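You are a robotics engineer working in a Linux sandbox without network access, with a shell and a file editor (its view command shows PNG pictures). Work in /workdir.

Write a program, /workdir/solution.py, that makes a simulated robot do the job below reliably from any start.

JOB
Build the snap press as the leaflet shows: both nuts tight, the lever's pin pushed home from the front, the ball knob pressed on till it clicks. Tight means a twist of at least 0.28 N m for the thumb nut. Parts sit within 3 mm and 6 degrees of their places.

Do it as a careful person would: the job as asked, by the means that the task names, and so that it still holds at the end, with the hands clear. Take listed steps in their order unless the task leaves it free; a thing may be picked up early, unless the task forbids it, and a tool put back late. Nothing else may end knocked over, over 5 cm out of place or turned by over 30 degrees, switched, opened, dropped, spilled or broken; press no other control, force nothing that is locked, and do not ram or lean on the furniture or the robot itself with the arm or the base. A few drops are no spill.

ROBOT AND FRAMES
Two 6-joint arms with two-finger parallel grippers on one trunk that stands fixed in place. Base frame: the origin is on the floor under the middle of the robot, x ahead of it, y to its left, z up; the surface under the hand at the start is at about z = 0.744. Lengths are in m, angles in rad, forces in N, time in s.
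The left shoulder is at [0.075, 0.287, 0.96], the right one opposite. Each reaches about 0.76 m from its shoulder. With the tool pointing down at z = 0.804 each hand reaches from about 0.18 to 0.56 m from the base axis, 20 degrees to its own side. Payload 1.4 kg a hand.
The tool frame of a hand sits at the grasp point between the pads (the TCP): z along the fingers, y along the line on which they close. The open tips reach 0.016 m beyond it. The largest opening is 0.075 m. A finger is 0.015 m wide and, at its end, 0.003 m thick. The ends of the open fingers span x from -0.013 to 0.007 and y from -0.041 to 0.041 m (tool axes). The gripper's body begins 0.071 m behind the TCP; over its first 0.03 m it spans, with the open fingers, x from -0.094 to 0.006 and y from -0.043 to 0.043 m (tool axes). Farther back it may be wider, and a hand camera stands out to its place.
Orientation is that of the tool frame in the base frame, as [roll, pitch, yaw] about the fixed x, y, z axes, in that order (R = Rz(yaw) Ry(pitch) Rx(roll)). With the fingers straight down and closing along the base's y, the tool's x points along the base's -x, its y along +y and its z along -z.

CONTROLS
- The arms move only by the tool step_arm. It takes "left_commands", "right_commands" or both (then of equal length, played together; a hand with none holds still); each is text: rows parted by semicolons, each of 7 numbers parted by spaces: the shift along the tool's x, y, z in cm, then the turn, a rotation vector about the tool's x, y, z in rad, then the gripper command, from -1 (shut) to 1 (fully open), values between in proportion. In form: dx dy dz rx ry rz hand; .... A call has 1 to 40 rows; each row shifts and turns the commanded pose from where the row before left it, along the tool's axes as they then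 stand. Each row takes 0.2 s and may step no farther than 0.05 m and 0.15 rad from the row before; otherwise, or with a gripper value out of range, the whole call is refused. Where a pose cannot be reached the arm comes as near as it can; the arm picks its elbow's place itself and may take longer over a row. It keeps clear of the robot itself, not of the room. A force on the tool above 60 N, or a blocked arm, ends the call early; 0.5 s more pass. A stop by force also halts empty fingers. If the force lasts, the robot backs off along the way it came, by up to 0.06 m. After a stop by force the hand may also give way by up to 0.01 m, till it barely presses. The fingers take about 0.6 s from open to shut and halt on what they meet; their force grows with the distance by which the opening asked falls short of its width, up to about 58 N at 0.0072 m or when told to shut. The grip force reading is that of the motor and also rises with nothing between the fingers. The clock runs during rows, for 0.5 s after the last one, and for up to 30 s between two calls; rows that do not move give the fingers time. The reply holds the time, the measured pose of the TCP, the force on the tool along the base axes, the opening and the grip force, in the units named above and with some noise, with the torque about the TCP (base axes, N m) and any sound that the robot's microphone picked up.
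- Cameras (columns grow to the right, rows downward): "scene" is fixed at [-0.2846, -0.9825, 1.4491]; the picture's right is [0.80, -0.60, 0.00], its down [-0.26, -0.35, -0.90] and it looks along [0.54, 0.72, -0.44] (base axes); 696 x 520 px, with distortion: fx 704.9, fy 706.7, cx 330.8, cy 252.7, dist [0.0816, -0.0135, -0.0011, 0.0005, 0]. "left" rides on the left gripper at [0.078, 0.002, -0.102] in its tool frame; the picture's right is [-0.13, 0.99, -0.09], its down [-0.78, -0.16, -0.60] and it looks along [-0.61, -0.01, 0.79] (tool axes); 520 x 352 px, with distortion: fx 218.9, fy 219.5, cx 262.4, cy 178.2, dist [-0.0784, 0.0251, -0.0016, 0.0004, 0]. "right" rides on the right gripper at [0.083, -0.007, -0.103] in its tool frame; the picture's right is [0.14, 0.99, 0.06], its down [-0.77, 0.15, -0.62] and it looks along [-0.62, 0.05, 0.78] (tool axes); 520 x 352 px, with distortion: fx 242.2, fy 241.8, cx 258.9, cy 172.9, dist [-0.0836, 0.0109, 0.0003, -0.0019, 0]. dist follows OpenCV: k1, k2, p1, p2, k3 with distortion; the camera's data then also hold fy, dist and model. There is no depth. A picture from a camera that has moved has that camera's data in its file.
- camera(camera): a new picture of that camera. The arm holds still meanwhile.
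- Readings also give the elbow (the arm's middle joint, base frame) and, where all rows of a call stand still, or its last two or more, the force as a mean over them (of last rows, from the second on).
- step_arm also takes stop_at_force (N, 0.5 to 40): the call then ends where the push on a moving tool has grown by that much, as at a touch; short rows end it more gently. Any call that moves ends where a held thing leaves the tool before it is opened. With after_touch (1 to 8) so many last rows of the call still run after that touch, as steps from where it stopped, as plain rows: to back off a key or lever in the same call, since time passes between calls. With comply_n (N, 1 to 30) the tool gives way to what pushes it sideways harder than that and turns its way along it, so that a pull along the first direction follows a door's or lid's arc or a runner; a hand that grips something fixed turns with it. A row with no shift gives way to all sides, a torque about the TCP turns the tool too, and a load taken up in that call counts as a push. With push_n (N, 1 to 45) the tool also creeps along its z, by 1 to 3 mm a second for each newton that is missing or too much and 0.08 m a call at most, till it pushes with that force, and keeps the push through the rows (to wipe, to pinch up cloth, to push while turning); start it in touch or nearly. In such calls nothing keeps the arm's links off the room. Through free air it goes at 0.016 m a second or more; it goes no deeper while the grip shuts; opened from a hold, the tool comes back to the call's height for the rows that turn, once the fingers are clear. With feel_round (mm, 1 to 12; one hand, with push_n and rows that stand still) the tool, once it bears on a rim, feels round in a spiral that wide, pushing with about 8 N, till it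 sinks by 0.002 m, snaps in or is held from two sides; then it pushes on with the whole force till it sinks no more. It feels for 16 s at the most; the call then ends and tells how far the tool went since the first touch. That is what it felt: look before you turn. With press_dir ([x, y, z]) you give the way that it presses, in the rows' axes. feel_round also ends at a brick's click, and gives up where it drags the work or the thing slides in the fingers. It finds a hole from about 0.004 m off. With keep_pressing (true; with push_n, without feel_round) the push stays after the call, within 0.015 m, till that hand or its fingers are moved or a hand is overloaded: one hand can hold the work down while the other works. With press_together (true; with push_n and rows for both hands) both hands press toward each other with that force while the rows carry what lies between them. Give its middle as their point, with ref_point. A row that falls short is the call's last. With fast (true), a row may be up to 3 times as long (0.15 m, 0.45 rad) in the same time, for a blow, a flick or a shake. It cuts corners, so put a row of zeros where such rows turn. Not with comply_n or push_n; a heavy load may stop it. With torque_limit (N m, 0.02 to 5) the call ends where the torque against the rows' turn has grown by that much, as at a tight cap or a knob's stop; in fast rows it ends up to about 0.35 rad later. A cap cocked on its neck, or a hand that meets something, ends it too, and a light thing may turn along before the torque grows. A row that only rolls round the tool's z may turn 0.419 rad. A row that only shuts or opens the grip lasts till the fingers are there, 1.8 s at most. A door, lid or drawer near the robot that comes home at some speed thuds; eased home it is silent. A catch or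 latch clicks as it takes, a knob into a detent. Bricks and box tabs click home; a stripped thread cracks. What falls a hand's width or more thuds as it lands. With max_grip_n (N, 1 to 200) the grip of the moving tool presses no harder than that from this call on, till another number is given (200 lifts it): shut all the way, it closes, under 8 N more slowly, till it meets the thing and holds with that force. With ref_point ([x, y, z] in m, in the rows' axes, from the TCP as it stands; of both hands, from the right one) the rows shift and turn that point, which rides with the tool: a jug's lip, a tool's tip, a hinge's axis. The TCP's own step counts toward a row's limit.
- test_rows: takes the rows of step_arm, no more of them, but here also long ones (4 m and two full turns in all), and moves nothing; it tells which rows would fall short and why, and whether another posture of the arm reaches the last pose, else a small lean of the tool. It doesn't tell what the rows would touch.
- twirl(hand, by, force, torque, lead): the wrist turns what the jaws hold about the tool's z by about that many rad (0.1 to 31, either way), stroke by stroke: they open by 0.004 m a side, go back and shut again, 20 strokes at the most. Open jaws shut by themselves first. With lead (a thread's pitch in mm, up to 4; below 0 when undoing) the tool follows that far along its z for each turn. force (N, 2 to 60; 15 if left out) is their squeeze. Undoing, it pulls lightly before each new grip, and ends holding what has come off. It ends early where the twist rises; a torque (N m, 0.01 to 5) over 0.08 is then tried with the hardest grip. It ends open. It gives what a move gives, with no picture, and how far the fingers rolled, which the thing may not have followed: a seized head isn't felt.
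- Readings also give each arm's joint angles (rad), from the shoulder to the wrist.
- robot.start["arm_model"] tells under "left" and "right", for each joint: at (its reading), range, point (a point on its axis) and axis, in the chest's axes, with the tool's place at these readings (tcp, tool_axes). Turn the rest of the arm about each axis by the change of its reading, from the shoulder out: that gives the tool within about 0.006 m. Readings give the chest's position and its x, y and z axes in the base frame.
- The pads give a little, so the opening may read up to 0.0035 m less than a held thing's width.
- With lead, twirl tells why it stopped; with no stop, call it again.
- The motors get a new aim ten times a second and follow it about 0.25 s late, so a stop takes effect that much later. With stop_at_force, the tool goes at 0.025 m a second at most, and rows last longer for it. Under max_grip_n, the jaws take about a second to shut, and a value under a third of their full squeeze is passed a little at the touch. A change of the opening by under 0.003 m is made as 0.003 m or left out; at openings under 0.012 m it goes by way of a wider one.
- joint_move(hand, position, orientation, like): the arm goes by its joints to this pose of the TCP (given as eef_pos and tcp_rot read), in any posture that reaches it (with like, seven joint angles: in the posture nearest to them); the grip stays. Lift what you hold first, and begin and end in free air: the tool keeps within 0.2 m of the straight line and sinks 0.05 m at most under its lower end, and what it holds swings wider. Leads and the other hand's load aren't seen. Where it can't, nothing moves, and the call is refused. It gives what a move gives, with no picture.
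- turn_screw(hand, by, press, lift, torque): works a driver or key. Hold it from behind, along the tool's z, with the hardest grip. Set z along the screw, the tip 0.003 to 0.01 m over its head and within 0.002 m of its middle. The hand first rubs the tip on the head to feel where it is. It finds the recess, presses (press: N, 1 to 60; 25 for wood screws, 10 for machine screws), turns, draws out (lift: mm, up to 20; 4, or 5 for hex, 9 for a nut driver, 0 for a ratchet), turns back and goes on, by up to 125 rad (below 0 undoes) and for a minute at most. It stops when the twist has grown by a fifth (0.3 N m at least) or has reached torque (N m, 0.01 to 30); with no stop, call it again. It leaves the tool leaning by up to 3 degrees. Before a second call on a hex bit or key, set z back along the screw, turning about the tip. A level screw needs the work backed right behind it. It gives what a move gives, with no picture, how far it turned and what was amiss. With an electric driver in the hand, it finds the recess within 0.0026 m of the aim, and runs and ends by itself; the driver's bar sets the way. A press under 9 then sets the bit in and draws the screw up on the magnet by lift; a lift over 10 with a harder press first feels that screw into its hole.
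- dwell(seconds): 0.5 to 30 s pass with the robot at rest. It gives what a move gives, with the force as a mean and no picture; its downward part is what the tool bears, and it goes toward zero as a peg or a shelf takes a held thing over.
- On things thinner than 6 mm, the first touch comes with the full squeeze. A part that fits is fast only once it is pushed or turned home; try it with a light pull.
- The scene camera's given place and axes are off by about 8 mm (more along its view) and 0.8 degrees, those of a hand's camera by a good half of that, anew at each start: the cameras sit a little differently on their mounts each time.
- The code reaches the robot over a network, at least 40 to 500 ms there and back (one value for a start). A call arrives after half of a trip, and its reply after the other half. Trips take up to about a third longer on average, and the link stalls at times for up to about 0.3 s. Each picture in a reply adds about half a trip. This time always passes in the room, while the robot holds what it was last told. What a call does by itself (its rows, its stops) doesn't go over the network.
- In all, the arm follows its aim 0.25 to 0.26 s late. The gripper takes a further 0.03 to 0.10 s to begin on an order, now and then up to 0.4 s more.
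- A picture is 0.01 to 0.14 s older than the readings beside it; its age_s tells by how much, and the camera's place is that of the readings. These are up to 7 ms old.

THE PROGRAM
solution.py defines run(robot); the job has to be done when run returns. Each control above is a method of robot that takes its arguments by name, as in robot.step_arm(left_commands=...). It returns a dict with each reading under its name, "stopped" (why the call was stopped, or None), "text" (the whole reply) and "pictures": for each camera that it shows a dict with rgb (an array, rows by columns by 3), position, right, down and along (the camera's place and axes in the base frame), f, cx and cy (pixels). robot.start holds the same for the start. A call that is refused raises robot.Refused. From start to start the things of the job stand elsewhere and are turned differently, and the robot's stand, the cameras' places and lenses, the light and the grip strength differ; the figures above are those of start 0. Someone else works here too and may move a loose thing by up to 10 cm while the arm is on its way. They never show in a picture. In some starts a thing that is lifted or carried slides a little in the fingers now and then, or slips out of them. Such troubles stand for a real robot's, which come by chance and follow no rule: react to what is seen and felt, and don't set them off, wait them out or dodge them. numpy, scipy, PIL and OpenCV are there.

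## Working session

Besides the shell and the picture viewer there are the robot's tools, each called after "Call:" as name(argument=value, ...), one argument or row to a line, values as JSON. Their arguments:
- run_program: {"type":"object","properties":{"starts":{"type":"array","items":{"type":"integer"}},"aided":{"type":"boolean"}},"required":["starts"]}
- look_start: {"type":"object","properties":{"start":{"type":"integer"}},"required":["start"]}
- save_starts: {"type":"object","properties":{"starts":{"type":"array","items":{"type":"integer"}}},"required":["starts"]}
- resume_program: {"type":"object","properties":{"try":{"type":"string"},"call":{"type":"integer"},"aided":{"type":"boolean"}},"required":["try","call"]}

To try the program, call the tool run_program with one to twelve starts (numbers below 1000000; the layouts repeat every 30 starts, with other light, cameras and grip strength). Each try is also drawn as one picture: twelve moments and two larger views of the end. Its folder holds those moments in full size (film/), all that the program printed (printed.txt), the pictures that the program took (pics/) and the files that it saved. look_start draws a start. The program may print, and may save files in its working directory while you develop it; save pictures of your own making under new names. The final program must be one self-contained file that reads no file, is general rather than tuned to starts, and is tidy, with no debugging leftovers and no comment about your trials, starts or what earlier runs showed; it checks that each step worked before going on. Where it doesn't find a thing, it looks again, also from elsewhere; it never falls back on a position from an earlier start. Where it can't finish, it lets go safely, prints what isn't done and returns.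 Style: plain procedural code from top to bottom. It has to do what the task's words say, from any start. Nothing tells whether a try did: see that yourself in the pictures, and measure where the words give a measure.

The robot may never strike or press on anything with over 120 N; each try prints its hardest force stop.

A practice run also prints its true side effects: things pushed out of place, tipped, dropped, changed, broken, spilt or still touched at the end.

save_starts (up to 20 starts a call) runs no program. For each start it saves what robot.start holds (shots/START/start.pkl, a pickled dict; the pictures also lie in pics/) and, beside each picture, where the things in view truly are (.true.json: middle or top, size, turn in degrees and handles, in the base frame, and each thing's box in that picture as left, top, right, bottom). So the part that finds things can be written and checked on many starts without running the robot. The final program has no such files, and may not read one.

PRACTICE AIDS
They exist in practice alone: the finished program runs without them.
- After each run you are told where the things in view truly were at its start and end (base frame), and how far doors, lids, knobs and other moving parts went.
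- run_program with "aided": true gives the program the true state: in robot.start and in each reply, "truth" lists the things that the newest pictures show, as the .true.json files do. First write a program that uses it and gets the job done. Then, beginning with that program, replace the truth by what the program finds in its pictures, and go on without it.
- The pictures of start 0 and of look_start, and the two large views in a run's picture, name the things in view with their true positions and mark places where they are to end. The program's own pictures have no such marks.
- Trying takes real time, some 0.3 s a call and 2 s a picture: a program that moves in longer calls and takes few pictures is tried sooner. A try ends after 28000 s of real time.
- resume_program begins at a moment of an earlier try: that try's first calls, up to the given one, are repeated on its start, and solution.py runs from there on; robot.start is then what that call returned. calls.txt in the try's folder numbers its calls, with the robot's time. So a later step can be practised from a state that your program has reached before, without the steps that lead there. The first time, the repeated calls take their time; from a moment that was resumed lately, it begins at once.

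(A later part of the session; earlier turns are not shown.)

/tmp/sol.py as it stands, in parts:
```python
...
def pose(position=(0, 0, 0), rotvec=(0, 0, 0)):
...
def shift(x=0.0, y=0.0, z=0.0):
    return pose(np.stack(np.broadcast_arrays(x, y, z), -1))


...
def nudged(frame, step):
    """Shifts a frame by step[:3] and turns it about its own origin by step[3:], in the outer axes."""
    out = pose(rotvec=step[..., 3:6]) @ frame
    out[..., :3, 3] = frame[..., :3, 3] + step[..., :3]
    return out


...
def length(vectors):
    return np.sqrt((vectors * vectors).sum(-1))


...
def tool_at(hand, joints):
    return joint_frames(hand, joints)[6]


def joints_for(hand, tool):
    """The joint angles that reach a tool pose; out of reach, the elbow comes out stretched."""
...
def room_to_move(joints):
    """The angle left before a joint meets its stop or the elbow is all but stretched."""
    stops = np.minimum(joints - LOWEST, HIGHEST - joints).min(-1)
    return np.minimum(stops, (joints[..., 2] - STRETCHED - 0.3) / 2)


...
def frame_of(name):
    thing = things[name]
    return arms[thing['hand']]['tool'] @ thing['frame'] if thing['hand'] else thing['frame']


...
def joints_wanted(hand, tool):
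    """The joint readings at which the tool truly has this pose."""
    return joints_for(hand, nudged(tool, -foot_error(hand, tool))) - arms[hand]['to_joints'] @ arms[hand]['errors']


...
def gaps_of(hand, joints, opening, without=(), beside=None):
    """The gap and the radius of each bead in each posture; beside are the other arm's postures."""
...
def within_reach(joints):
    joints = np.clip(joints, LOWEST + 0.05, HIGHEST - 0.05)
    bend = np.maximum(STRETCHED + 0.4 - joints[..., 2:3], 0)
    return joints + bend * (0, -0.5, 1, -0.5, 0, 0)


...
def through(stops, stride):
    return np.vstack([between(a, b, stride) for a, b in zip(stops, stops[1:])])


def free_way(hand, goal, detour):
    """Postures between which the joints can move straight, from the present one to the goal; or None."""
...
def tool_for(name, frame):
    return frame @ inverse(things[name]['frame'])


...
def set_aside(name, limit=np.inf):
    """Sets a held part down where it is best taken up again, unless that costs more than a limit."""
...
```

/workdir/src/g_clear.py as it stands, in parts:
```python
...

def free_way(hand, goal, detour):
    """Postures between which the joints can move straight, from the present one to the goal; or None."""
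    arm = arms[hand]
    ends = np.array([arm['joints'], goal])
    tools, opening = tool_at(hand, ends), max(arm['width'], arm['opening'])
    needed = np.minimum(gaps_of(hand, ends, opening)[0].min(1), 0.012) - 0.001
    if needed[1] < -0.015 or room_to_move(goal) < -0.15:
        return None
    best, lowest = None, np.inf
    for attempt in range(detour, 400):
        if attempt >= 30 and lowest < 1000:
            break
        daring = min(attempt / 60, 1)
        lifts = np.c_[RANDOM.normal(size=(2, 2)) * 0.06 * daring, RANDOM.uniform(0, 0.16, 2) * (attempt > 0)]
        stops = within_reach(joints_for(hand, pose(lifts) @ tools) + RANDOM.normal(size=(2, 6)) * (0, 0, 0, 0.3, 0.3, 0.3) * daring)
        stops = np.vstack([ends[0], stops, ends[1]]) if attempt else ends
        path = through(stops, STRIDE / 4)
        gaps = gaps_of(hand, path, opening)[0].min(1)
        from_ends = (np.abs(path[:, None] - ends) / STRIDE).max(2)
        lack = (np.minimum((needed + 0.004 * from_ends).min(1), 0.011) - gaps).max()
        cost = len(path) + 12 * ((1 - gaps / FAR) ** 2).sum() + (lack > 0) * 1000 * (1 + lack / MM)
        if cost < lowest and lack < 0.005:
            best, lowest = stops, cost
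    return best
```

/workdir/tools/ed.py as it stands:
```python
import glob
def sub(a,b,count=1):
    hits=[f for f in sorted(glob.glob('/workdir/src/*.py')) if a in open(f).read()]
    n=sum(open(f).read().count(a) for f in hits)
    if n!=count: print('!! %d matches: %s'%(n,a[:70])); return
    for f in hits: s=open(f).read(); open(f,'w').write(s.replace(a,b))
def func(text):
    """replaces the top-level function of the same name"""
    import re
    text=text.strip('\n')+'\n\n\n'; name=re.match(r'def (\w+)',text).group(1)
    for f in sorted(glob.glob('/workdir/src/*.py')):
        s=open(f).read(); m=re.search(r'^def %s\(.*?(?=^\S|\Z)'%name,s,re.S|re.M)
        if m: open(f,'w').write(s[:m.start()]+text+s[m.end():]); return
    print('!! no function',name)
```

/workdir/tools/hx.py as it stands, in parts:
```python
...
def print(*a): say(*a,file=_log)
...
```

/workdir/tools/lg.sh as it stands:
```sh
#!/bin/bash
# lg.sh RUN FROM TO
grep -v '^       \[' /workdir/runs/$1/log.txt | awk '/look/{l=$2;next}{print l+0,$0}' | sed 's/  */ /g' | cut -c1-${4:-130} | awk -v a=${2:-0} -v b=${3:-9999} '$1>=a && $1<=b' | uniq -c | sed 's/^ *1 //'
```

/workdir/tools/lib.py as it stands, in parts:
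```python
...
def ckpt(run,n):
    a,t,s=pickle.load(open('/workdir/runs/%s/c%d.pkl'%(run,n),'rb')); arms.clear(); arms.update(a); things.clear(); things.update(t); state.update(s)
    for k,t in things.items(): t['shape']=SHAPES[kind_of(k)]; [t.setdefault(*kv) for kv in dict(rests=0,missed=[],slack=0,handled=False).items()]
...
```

```bash
cd /workdir; bash tools/lg.sh 056_start149 | head -32; tail -22 runs/056_start149/calls.txt | cut -c1-170; cat tools/lib.py; cat tools/hx.py
```

```text
20 confirm head [0.69 0.64 0.65 0.6 0.6 ] [108.9 366.9 -90. -5.5 2.3 46.4]
20 confirm guide bar [0.75 0.89] [-87.3 313.1 -45.1 1. 0.7 14.2]
20 confirm lever [0.65 0.5 0.54 0.7 ] [-55.4 151.2 -38.6 -4.1 -3.5 133.1]
20 confirm die table [0.79 0.78 0.76 0.72] [172. 285.7 -16.5 -0.2 0.5 37.1]
20 confirm fence [0.63 0.63 0.64 0.62] [ 118.3 -293.2 -17.7 -1.1 -0.2 -51.2]
20 confirm knob [0.79 0.78 0.81 0.41 0.72] [ 96.9 26.8 396.8 46.7 94.9 -100. ]
20 CHECKPOINT 20 0 die table t=19
20 pick head left 2.7 skew 0
29 grip head left w 23.0 23.1 s 0.961 [ 0.3 0.1 -1. ]
33 aside head 2.4
41 confirm head [0.58] [-24.1 165.4 -99.3 -0.2 0.1 90.1]
41 pick die table left 4.0 skew 0
49 grip die table left w 50.0 49.5 s 0.963 [-1.4 -1.4 -0.1]
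53 carry die table inf 0.08
53 aside die table 3.4
53 Trying again: the left arm finds no free way
53 carry die table inf 0.07
53 aside die table 3.4
53 Trying again: the left arm finds no free way
53 carry die table inf 0.07
53 aside die table 3.4
53 Trying again: the left arm finds no free way
53 aside die table 3.4
53 Trying again: the left arm finds no free way
53 carry die table inf 0.07
53 aside die table 3.4
53 Trying again: the left arm finds no free way
53 carry die table inf 0.07
53 aside die table 3.4
53 Trying again: the left arm finds no free way
53 carry die table inf 0.07
53 aside die table 3.4
32 62.8 s step_arm
33 62.9 s camera
34 68.4 s step_arm
35 68.5 s camera
36 70.0 s step_arm
37 71.4 s step_arm
38 72.3 s step_arm
39 73.7 s step_arm
40 75.5 s step_arm
41 75.5 s camera
42 86.6 s step_arm
43 86.7 s camera
44 93.8 s step_arm
45 93.9 s camera
46 95.2 s step_arm
47 96.6 s step_arm
48 98.0 s step_arm
49 98.0 s camera
50 99.4 s step_arm
51 100.8 s step_arm
52 102.3 s step_arm
53 102.4 s camera
"""dev: loads the source parts into one namespace"""
import glob,pickle,sys,time,os
for _f in sorted(glob.glob('/workdir/src/*.py')): exec(compile(open(_f).read(),_f,'exec'))
np.set_printoptions(precision=3,suppress=True,linewidth=200)
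def tile(ims,n,path='/workdir/view/a.png'):
    ims=list(ims)
    while len(ims)%n: ims.append(ims[0]*0)
    cv2.imwrite(path,np.vstack([np.hstack(ims[i:i+n]) for i in range(0,len(ims),n)]))
def survey_shots(i): return pickle.load(open('/workdir/survey/%d.pkl'%i,'rb'))
def readpose(r,h): return pose(r[h+'_eef_pos'],Rotation.from_euler('xyz',r[h+'_tcp_rot']).as_rotvec())
def campose(p):
    M=np.eye(4); u,_,v=np.linalg.svd(np.c_[p['right'],p['down'],p['along']]); M[:3,:3]=u@v; M[:3,3]=p['position']; return M
def truth_of(S):
    out=[]
    for p in S:
        for t in p.get('truth') or []:
            if not any(o['name']==t['name'] and np.linalg.norm(np.subtract(o['centre'],t['centre']))<0.01 for o in out): out.append(t)
    return out
def draw(shot,k=2,names=None,extra=None):
    im=cv2.resize(np.uint8(np.clip(shot['rgb'][:,:,::-1],0,255)),None,fx=k,fy=k,interpolation=cv2.INTER_CUBIC)
    def dots(u,col):
        for a in u: cv2.circle(im,tuple(np.round(((a+.5)*k-.5)*8).astype(int).tolist()),5,col,-1,cv2.LINE_AA,3)
    for n in (present() if names is None else names):
        t=things[n]; e=visible_edges(shot,t['shape']['edges'],frame_of(n),t['size'],all_bodies())
        if len(e): dots(outline(e,inverse(shot['camera'])@frame_of(n),t['size'],shot['f'])[1],(0,255,255) if shot['seen'].get(n,1)>0.4 else (255,0,255))
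    if extra is not None: dots(extra,(255,255,0))
    return np.ascontiguousarray(im[::-1,::-1])
class Fake: pass
def fake_begin(S):
    r=Fake(); r.start=dict(S[0]['state'],pictures={'left':S[0],'right':S[1]}); begin(r)
def plot(series,w=520,h=260,title=''):
    im=np.full((h,w,3),255,np.uint8); lo=min(np.min(y) for y,_,_ in series); hi=max(np.max(y) for y,_,_ in series)+1e-9
    cv2.line(im,(0,int(h-10-(0-lo)/(hi-lo)*(h-20))),(w,int(h-10-(0-lo)/(hi-lo)*(h-20))),(220,220,220))
    for y,c,t in series:
        P=np.c_[np.linspace(5,w-5,len(y)),h-10-(np.array(y)-lo)/(hi-lo)*(h-20)].astype(np.int32); cv2.polylines(im,[P],False,[(0,0,255),(0,160,0),(255,0,0),(200,0,200),(0,170,220),(0,0,0)][c],t,cv2.LINE_AA)
    cv2.putText(im,'%s %.1f..%.1f'%(title,lo,hi),(4,12),0,.45,(0,0,0)); return im
import json
def ckpt(run,n):
    a,t,s=pickle.load(open('/workdir/runs/%s/c%d.pkl'%(run,n),'rb')); arms.clear(); arms.update(a); things.clear(); things.update(t); state.update(s)
    for k,t in things.items(): t['shape']=SHAPES[kind_of(k)]; [t.setdefault(*kv) for kv in dict(rests=0,missed=[],slack=0,handled=False).items()]
def picture(path):
    p=json.load(open(path[:-4]+'.json')); p['rgb']=cv2.imread(path)[:,:,::-1]; return p
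def loadshot(run,n):
    d=pickle.load(open('/workdir/runs/%s/s%04d.pkl'%(run,n),'rb')); arms.clear(); arms.update(d['arms']); things.clear(); things.update(d['things']); state.update(spread=np.float64(d['spread'])+1e-11*np.eye(len(d['spread'])),readings=d['readings'])
    for k,t in things.items(): t['shape']=SHAPES[kind_of(k)]; [t.setdefault(*kv) for kv in dict(rests=0,missed=[],slack=0,handled=False).items()]
    s=develop(d['hand'],d['picture']); s['grippers']=gripper_solids('left')+gripper_solids('right'); s['was']=d['seen']; return s
def replay(run,c,ns):
    """loads checkpoint c and gives the saved shots ns with cameras by that belief"""
    D=[pickle.load(open(f,'rb')) for f in sorted(glob.glob('/workdir/runs/%s/s0*.pkl'%run)+glob.glob('/workdir/runs/%s/s1*.pkl'%run)) if int(f[-8:-4]) in ns]
    ckpt(run,c); out=[]; now=state['readings']
    for d in D: take_readings(d['readings']); out.append(develop(d['hand'],d['picture']))
    take_readings(now); refit(out,['base']); return out
def dots(s,names,k=.6):
    im=cv2.resize(np.uint8(np.clip(s['rgb'][:,:,::-1],0,255)),None,fx=k,fy=k,interpolation=cv2.INTER_AREA)
    for nm in names:
        _,px,_,ok=outline(things[nm]['shape']['edges'],inverse(s['camera'])@frame_of(nm),things[nm]['size'],s['f'])
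        for u in px[ok]: cv2.circle(im,tuple(np.clip(u*k,-9,999).astype(int).tolist()),0,(0,0,255),-1)
    return np.ascontiguousarray(im[::-1,::-1])
def after(run,n0,ns):
    """belief as after shot n0; then develops the shots ns as if taken now"""
    loadshot(run,n0); out=[]
    for n in ns:
        d=pickle.load(open('/workdir/runs/%s/s%04d.pkl'%(run,n),'rb')); take_readings(d['readings']); out.append(develop(d['hand'],d['picture']))
    return out
def closeup(s,name,half=32,k=5,marks=True,gain=1.0):
    s['camera']=camera_frame(s['hand']); t=things[name]
    c=apply(inverse(s['camera'])@frame_of(name),t['shape']['middle'][None]*MM)[0]; c=(c[:2]/c[2]*s['f']+CANVAS/2)
    c=s.setdefault('focus',np.clip(c.round().astype(int),half,CANVAS-half))
    im=cv2.resize(np.uint8(np.clip(255*(np.maximum(s['rgb'][c[1]-half:c[1]+half,c[0]-half:c[0]+half,::-1],0)/255*gain)**.7,0,255)),None,fx=k,fy=k,interpolation=cv2.INTER_CUBIC)
    e=visible_edges(s,t['shape']['edges'],frame_of(name),t['size'],all_bodies())
    if marks and len(e):
        for a in outline(e,inverse(s['camera'])@frame_of(name),t['size'],s['f'])[1]: cv2.circle(im,tuple(np.round(((a-c+half+.5)*k-.5)*8).astype(int).tolist()),7,(0,255,255),-1,cv2.LINE_AA,3)
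    return np.ascontiguousarray(im[::-1,::-1])
"""dev harness: counts calls, saves annotated pictures and checkpoints"""
import os; os.environ['OMP_NUM_THREADS']='1'
import lib
from lib import *
_log=open('log.txt','w',1); say=print
def print(*a): say(*a,file=_log)
lib.print=print
class Rob:
    def __init__(s,r,n=0): s.r=r; s.n=n; s.start=r.start; s.Refused=r.Refused; s.truth={}; s.last=None
    def __getattr__(s,k):
        f=getattr(s.r,k)
        def g(**a):
            o=f(**a); s.n+=1; s.last=o
            for t in o.get('truth') or []: s.truth[t['name']]=t
            if k!='camera':
                ex=[l for l in o['text'].split('\n') if l and 'joints allow' not in l and not l.startswith(('time','left_','right_','chest','stops so far','head pan'))]
                if ex or o['stopped']: print('   [%d]'%s.n,o['stopped'] or '',' | '.join(ex)[:300])
            return o
        return g
_look=lib.look
QUIET=[0]
def look(hand,names=None):
    s=_look(hand,names); n=state['robot'].n
    pickle.dump(dict(hand=hand,picture=state['robot'].last['pictures'][hand],readings=state['readings'],arms=arms,spread=np.float32(state['spread']),things={k:{a:b for a,b in t.items() if a!='shape'} for k,t in things.items()},seen=s['seen']),open('s%04d.pkl'%n,'wb'))
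    if things: cv2.imwrite('a%04d%s.jpg'%(n,hand[0]),draw(s,2),[1,88])
    if not QUIET[0]: print('   look',n,hand[0],' '.join('%s%.0f%s'%(k[:2],v*100,'!'*int(s['jolted'][k])) for k,v in s['seen'].items()))
    return s
lib.look=look
def save(tag=''):
    n=state['robot'].n; print('CHECKPOINT',n,tag,'t=%.0f'%state['readings']['time'])
    pickle.dump((arms,{k:{a:b for a,b in t.items() if a!='shape'} for k,t in things.items()},{k:v for k,v in state.items() if k not in('robot','shots')}),open('c%d.pkl'%n,'wb'))
def restore(robot,run,n):
    a,t,s=pickle.load(open('/workdir/runs/%s/c%d.pkl'%(run,n),'rb')); arms.clear(); arms.update(a); things.clear(); things.update(t); state.update(s,robot=Rob(robot,n))
    for k,t in things.items(): t['shape']=SHAPES[kind_of(k)]
    [(t.setdefault('fast',False),[t.setdefault(*kv) for kv in dict(rests=0,missed=[],slack=0,handled=False).items()]) for t in things.values()]; [x.setdefault('adrift',True) for x in arms.values()]; things['base']['built']=True
    old=[arms[h]['read'] for h in HANDS]
    if 'left_eef_pos' in robot.start: take_readings(robot.start)
    print('restored; differs',[np.round(length(o[:3,3]-arms[h]['read'][:3,3])*1000,1) for o,h in zip(old,HANDS)])
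TN={'die table':'die table','fence':'edge fence','guide bar':'guide bar','head':'press head','lever':'press lever','knob':'ball knob','rack':'pin rack','peg board':'peg board','parts board':'parts board','spring':'return spring','nut':'thumb nut','lower die':'lower die','pin':'pivot pin','ram':'ram'}
def rel(name):
    """pose of a thing against its seat, mm and degrees"""
    d=difference(inverse(seat_of(name))@frame_of(name),pose()); return np.r_[d[:3]*1000,d[3:]/DEG].round(2)
lib.rel=rel; lib.save=save
def work(first,last):
    t0=time.time()
    try:
        if first is None: survey()
        for k,step in list(enumerate(STEPS))[first:last]:
            save('%d %s'%(k,step[-1])); carry_out(*step)
        if last>=len(STEPS): say('BUILT'); print('BUILT'); stand_clear('right'); stand_clear('left')
    except Trouble as e: say(e); print('STOPPED',e); save('stop'); stand_clear('right'); stand_clear('left')
    except Exception:
        import traceback; say(traceback.format_exc()[-300:]); print('CRASH',traceback.format_exc())
    save('end'); say(round(time.time()-t0))
```

View /workdir/runs/056_start149/film.png

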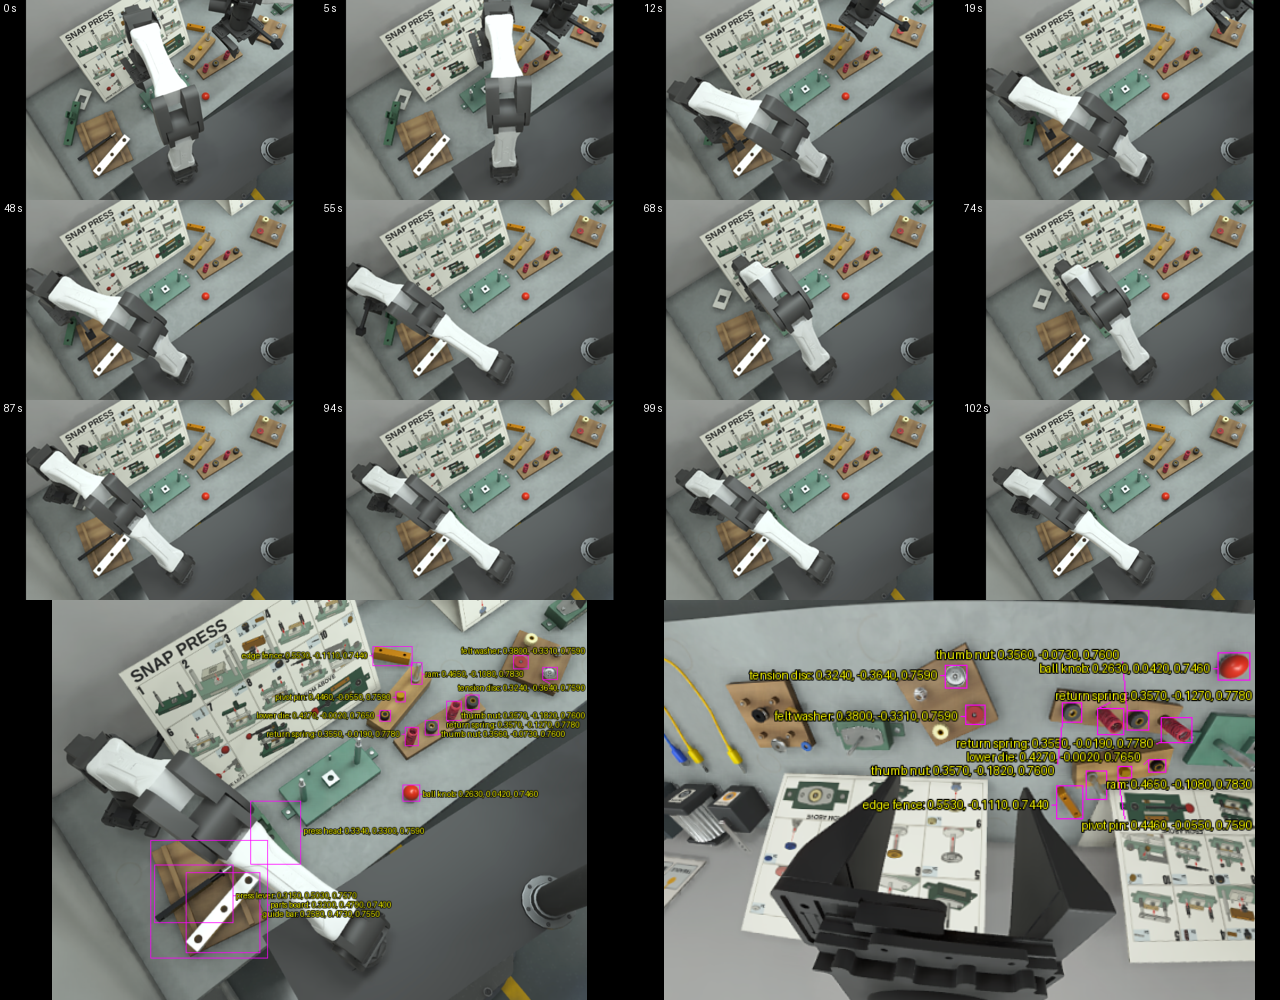

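```bash
cd /workdir/tools; python - <<E
from lib import *
import lib
ckpt('056_start149',53)
lib.rel=lambda n:np.zeros(6)
class Stop(Exception): pass
def pd(name,frame):
    hand='left'; goal=joints_wanted(hand, tool_for(name, shift(z=0.02) @ frame))
    arm=arms[hand]; ends=np.array([arm['joints'],goal]); print(ends, frame[:3,3], room_to_move(ends))
    g=gaps_of(hand,ends,arm['width'])[0]; print(g.min(1),g.argmin(1),g.shape)
    print('way',free_way(hand,goal,False))
    path=through(ends,STRIDE/4); g=gaps_of(hand,path,arm['width'])[0]; print((g.min(1)*1000).round(),g.argmin(1))
    up=joints_wanted(hand,shift(z=np.arange(0,.15,.01))@arm['tool']); g=gaps_of(hand,up,arm['width'])[0]; print((g.min(1)*1000).round(),g.argmin(1), room_to_move(up))
lib.put_down=pd
set_aside('die table')
print(frame_of('base')[:3,3],frame_of('leaflet 1')[:3,3],things['leaflet 1']['size'])
E
```

```text
aside die table 3.4
[[ 0.443  0.972 -0.318  0.889  0.123 -1.876]
 [-1.092  0.794 -0.009  0.601 -0.068  0.368]] [ 0.249 -0.054  0.733] [0.183 0.511]
[0.013 0.02 ] [116  99] (2, 147)
way None
[ 10.   4.   3.   1.  -9. -12. -13. -15. -15. -23. -33. -36. -36. -36. -37. -37. -37. -37. -36. -34. -33. -32. -30. -28. -29. -31. -33. -36. -36. -33. -30. -27. -24. -25. -22. -22. -25. -21. -16.
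 -12. -13.  -7.  -2.   4.   5.   0.  -4.  -3.  -2.  -3.  -1.  -2.  -5.  -9. -13.  -8.  -6.  -4.  -5. -10. -12.  -6.   2.   4.   3.   1.  -7. -13. -10.  -4.   0.   1.   7.  11.  18.  20.  20.] [ 78  78  78  78  77  77  72  71  71  83  83  83  83  83  83  83  83  83  83  83  83  83  83  83  84  84  84  84  84  84  84  84  65  65  65  64  64  64  64  64  60  60  60  60 130 102 102 103  91
 116 116  98  92  92  92 104 104 109  56  52  43  55  55 139 139  23  23  15  23  23  27  27 112  95   3  99  99]
[ 13.  16.  12.   7.   2.   0.  -2.  -7. -12. -17. -22. -18. -13.  -8.  -3.] [116  79  79  79  79  79  80  80  80  80  80  80  80  80  80] [0.183 0.182 0.182 0.182 0.182 0.182 0.181 0.181 0.181 0.181 0.181 0.18  0.18  0.18  0.18 ]
[0.354 0.161 0.733] [0.46  0.164 0.733] 1.0338478318019755
```

```bash
cd /workdir/tools; python - <<E
from ed import *
func('''
def free_way(hand, goal, detour):
    """Postures between which the joints can move straight, from the present one to the goal; or None."""
    ends = np.array([arms[hand]['joints'], goal])
    tools, needed = tool_at(hand, ends), np.minimum(narrowest(hand, ends), 0.012) - 0.001
    if needed[1] < -0.015 or room_to_move(goal) < -0.15:
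        return None
    best, lowest = None, np.inf
    for attempt in range(detour, 400):
        if attempt >= 30 and lowest < 1000:
            return best
        daring = min(attempt / 60, 1)
        lifts = np.c_[RANDOM.normal(size=(2, 2)) * 0.06 * daring, RANDOM.uniform(0, 0.16, 2) * (attempt > 0)]
        stops = within_reach(joints_for(hand, pose(lifts) @ tools) + RANDOM.normal(size=(2, 6)) * (0, 0, 0, 0.3, 0.3, 0.3) * daring)
        stops = np.vstack([ends[0], stops, ends[1]]) if attempt else ends
        lack, cost = lack_and_cost(hand, stops, ends, needed)
        if cost < lowest and lack < 0.005:
            best, lowest = stops, cost
    return next(winding_ways(hand, ends, needed), best)
''')
sub('''def free_way(hand, goal, detour):''','''def narrowest(hand, joints):
    return gaps_of(hand, joints, max(arms[hand]['width'], arms[hand]['opening']))[0].min(1)


def lack_and_cost(hand, stops, ends, needed):
    """By how much a way is too narrow, and its cost. Near its ends it need be little wider than it is there."""
    path = through(stops, STRIDE / 4)
    gaps, from_ends = narrowest(hand, path), (np.abs(path[:, None] - ends) / STRIDE).max(2)
    lack = (np.minimum((needed + 0.004 * from_ends).min(1), 0.011) - gaps).max()
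    return lack, len(path) + 12 * ((1 - gaps / FAR) ** 2).sum() + (lack > 0) * 1000 * (1 + lack / MM)


def winding_ways(hand, ends, needed):
    """Grows chains of short free moves from both ends, and yields those that can be joined."""
    chains = [ends[:1]], [ends[1:]]
    for side in (0, 1) * 500:
        chain = chains[side][RANDOM.integers(len(chains[side]))]
        step = RANDOM.normal((0, 0, 0.02, 0, 0, 0), np.repeat((0.05, 0.2), 3)) * RANDOM.uniform(0.2, 1.5)
        chain = np.vstack([chain, within_reach(joints_for(hand, nudged(tool_at(hand, chain[-1]), step)))])
        if lack_and_cost(hand, chain[-2:], ends, needed)[0] <= 0:
            chains[side].append(chain)
            other = min(chains[1 - side], key=lambda other: length(other[-1] - chain[-1]) * RANDOM.uniform(0.5, 1))
            if lack_and_cost(hand, [chain[-1], other[-1]], ends, needed)[0] <= 0:
                yield np.vstack([chain, other[::-1]])[::1 - 2 * side]


def free_way(hand, goal, detour):''')
E
python - <<E
from lib import *
import lib
ckpt('056_start149',53)
def pd(name,frame):
    hand='left'; goal=joints_wanted(hand, tool_for(name, shift(z=0.02) @ frame))
    for k in range(6):
        t=time.time(); w=free_way(hand,goal,False); print(round(time.time()-t,1), None if w is None else (tool_at(hand,w)[:,:3,3]*1000).round().astype(int).tolist())
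lib.put_down=pd
set_aside('die table')
E
cd ..; grep CHECKPOINT runs/056_start132/log.txt | tail -4;  bash tools/lg.sh 056_start132 760 1150 100 | grep -v stroke | head -70
```

```text
aside die table 3.4
2.7 [[511, 490, 764], [486, 550, 867], [417, 543, 868], [337, 23, 943], [313, -53, 947], [239, -61, 777], [261, -78, 770]]
4.5 [[511, 490, 764], [538, 494, 772], [545, 545, 800], [546, 584, 803], [545, 579, 865], [381, 511, 952], [118, 29, 1142], [130, -18, 1147], [175, 59, 1174], [230, -13, 1024], [285, 19, 917], [288, -17, 872], [302, -30, 848], [261, -78, 770]]
3.0 [[511, 490, 764], [524, 569, 806], [488, 579, 809], [441, 575, 815], [295, 204, 957], [330, 211, 976], [247, 204, 888], [261, -78, 770]]
3.5 [[511, 490, 764], [508, 503, 785], [509, 494, 789], [507, 550, 780], [500, 561, 790], [452, 550, 843], [402, 536, 912], [372, -82, 993], [377, -90, 1012], [302, -165, 1039], [305, -176, 1027], [281, -131, 1066], [326, -88, 1021], [261, -61, 827], [232, -112, 788], [261, -78, 770]]
3.5 [[511, 490, 764], [504, 531, 784], [478, 564, 798], [457, 565, 802], [443, 571, 817], [316, 515, 849], [322, 525, 860], [256, -160, 886], [271, -140, 848], [256, -175, 858], [224, -124, 816], [239, -124, 805], [250, -138, 773], [261, -78, 770]]
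3.0 [[511, 490, 764], [505, 515, 768], [549, 482, 793], [543, 488, 801], [505, 564, 838], [485, 557, 844], [396, 527, 830], [425, 497, 841], [289, 24, 905], [283, 12, 897], [281, -14, 873], [265, -54, 813], [261, -78, 770]]
CHECKPOINT 570 9 nut 2 t=1011
CHECKPOINT 739 10 pin t=1348
CHECKPOINT 2453 stop t=3883
CHECKPOINT 2454 end t=3889
760 confirm lever [0.67] [ -88.5 -166.5 -141.1 -0.1 0.7 29.6]
760 pick lever left 1.4 skew 0
768 grip lever left w 9.9 9.5 s 0.991 [-1.6 -0.4 -1.1]
773 carry lever inf 0.01
773 aside lever 9.2
781 confirm lever [0.6] [ 29.4 186.8 -140.6 -0.1 -0.2 90. ]
781 pick lever left 1.6 skew 0
789 grip lever left w 9.9 9.5 s 0.990 [-1.1 -0.4 -1.1]
793 carry lever inf 0.01
793 aside lever 10.2
801 confirm lever [0.62] [ 30.6 183.6 -140.5 0.2 -0.2 90.2]
801 pick lever left 1.1 skew 0
809 grip lever left w 9.9 9.5 s 0.990 [-1.5 0.1 -1.4]
813 carry lever inf 0.01
813 aside lever 11.2
821 confirm lever [0.63] [ 32.1 184. -140.6 0.3 -0.1 89.9]
821 pick lever left 1.1 skew 0
829 grip lever left w 9.9 9.5 s 0.990 [-1.2 0.1 -0.8]
833 carry lever inf 0.01
833 aside lever 12.2
841 confirm lever [0.63] [ 58. 190.2 -140.6 0.3 -0. 90.2]
841 pick lever left 1.1 skew 0
849 grip lever left w 9.9 9.5 s 0.990 [-2.3 0.3 -2.3]
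853 carry lever inf 0.01
853 aside lever 13.1
861 confirm lever [0.64] [ 33.2 180.8 -140.7 0.1 -0.2 90.1]
861 Trying again: the lever does not come to hand
861 pick lever left 1.3 skew 0
869 grip lever left w 9.9 9.5 s 0.990 [-0.7 0.8 -1. ]
874 carry lever inf 0.01
874 aside lever 14.2
882 confirm lever [0.62] [ 63.7 178.3 -140.6 0.3 -0.1 90.1]
882 pick lever left 1.1 skew 0
890 grip lever left w 9.9 9.5 s 0.990 [ 0.2 0.1 -1. ]
894 carry lever inf 0.01
894 aside lever 15.2
902 confirm lever [0.65] [ 49.2 185.6 -140.6 0.2 -0.2 89.8]
902 pick lever left 1.2 skew 0
910 grip lever left w 9.9 9.5 s 0.990 [-0.4 0.3 -1.1]
914 carry lever inf 0.01
914 aside lever 15.3
922 confirm lever [0.64] [ -85.3 -112.9 -141.1 -0.2 0.7 30.1]
922 pick lever left 1.3 skew 0
930 grip lever left w 9.9 9.5 s 0.990 [-1.1 -0.6 -1.5]
934 carry lever inf 0.01
934 aside lever 15.3
942 confirm lever [0.62] [ 28.6 193.1 -140.8 0.2 -0.3 89.9]
942 pick lever left 1.4 skew 0
950 grip lever left w 9.9 9.5 s 0.989 [-1.4 0.3 -1.7]
954 carry lever inf 0.01
954 aside lever 15.3
962 confirm lever [0.61] [ 59.5 189.2 -140.6 -0.1 0.2 89.8]
962 pick lever left 1.1 skew 0
970 grip lever left w 9.9 9.5 s 0.989 [-2.8 -1.7 -1. ]
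974 carry lever inf 0.01
974 aside lever 15.5
982 confirm lever [0.65] [ 65.6 194. -140.7 0.2 -0.1 89.6]
982 Trying again: the lever does not come to hand
982 pick lever left 1.1 skew 0
990 grip lever left w 9.9 9.5 s 0.989 [ 0.5 0.1 -0.9]
994 carry lever inf 0.01
994 aside lever 15.4
1002 confirm lever [0.65] [ 64.5 191.2 -140.7 0.1 -0. 90. ]
1002 pick lever left 1.1 skew 0
1010 grip lever left w 9.9 9.5 s 0.989 [-2.5 -0.9 -2.5]
1014 carry lever inf 0.01
1014 aside lever 15.3
1022 confirm lever [0.63] [ 70.7 183.4 -140.8 0.3 -0.1 90. ]
1022 pick lever left 1.2 skew 0
1030 grip lever left w 9.9 9.5 s 0.989 [-0.4 0. -1.4]
```

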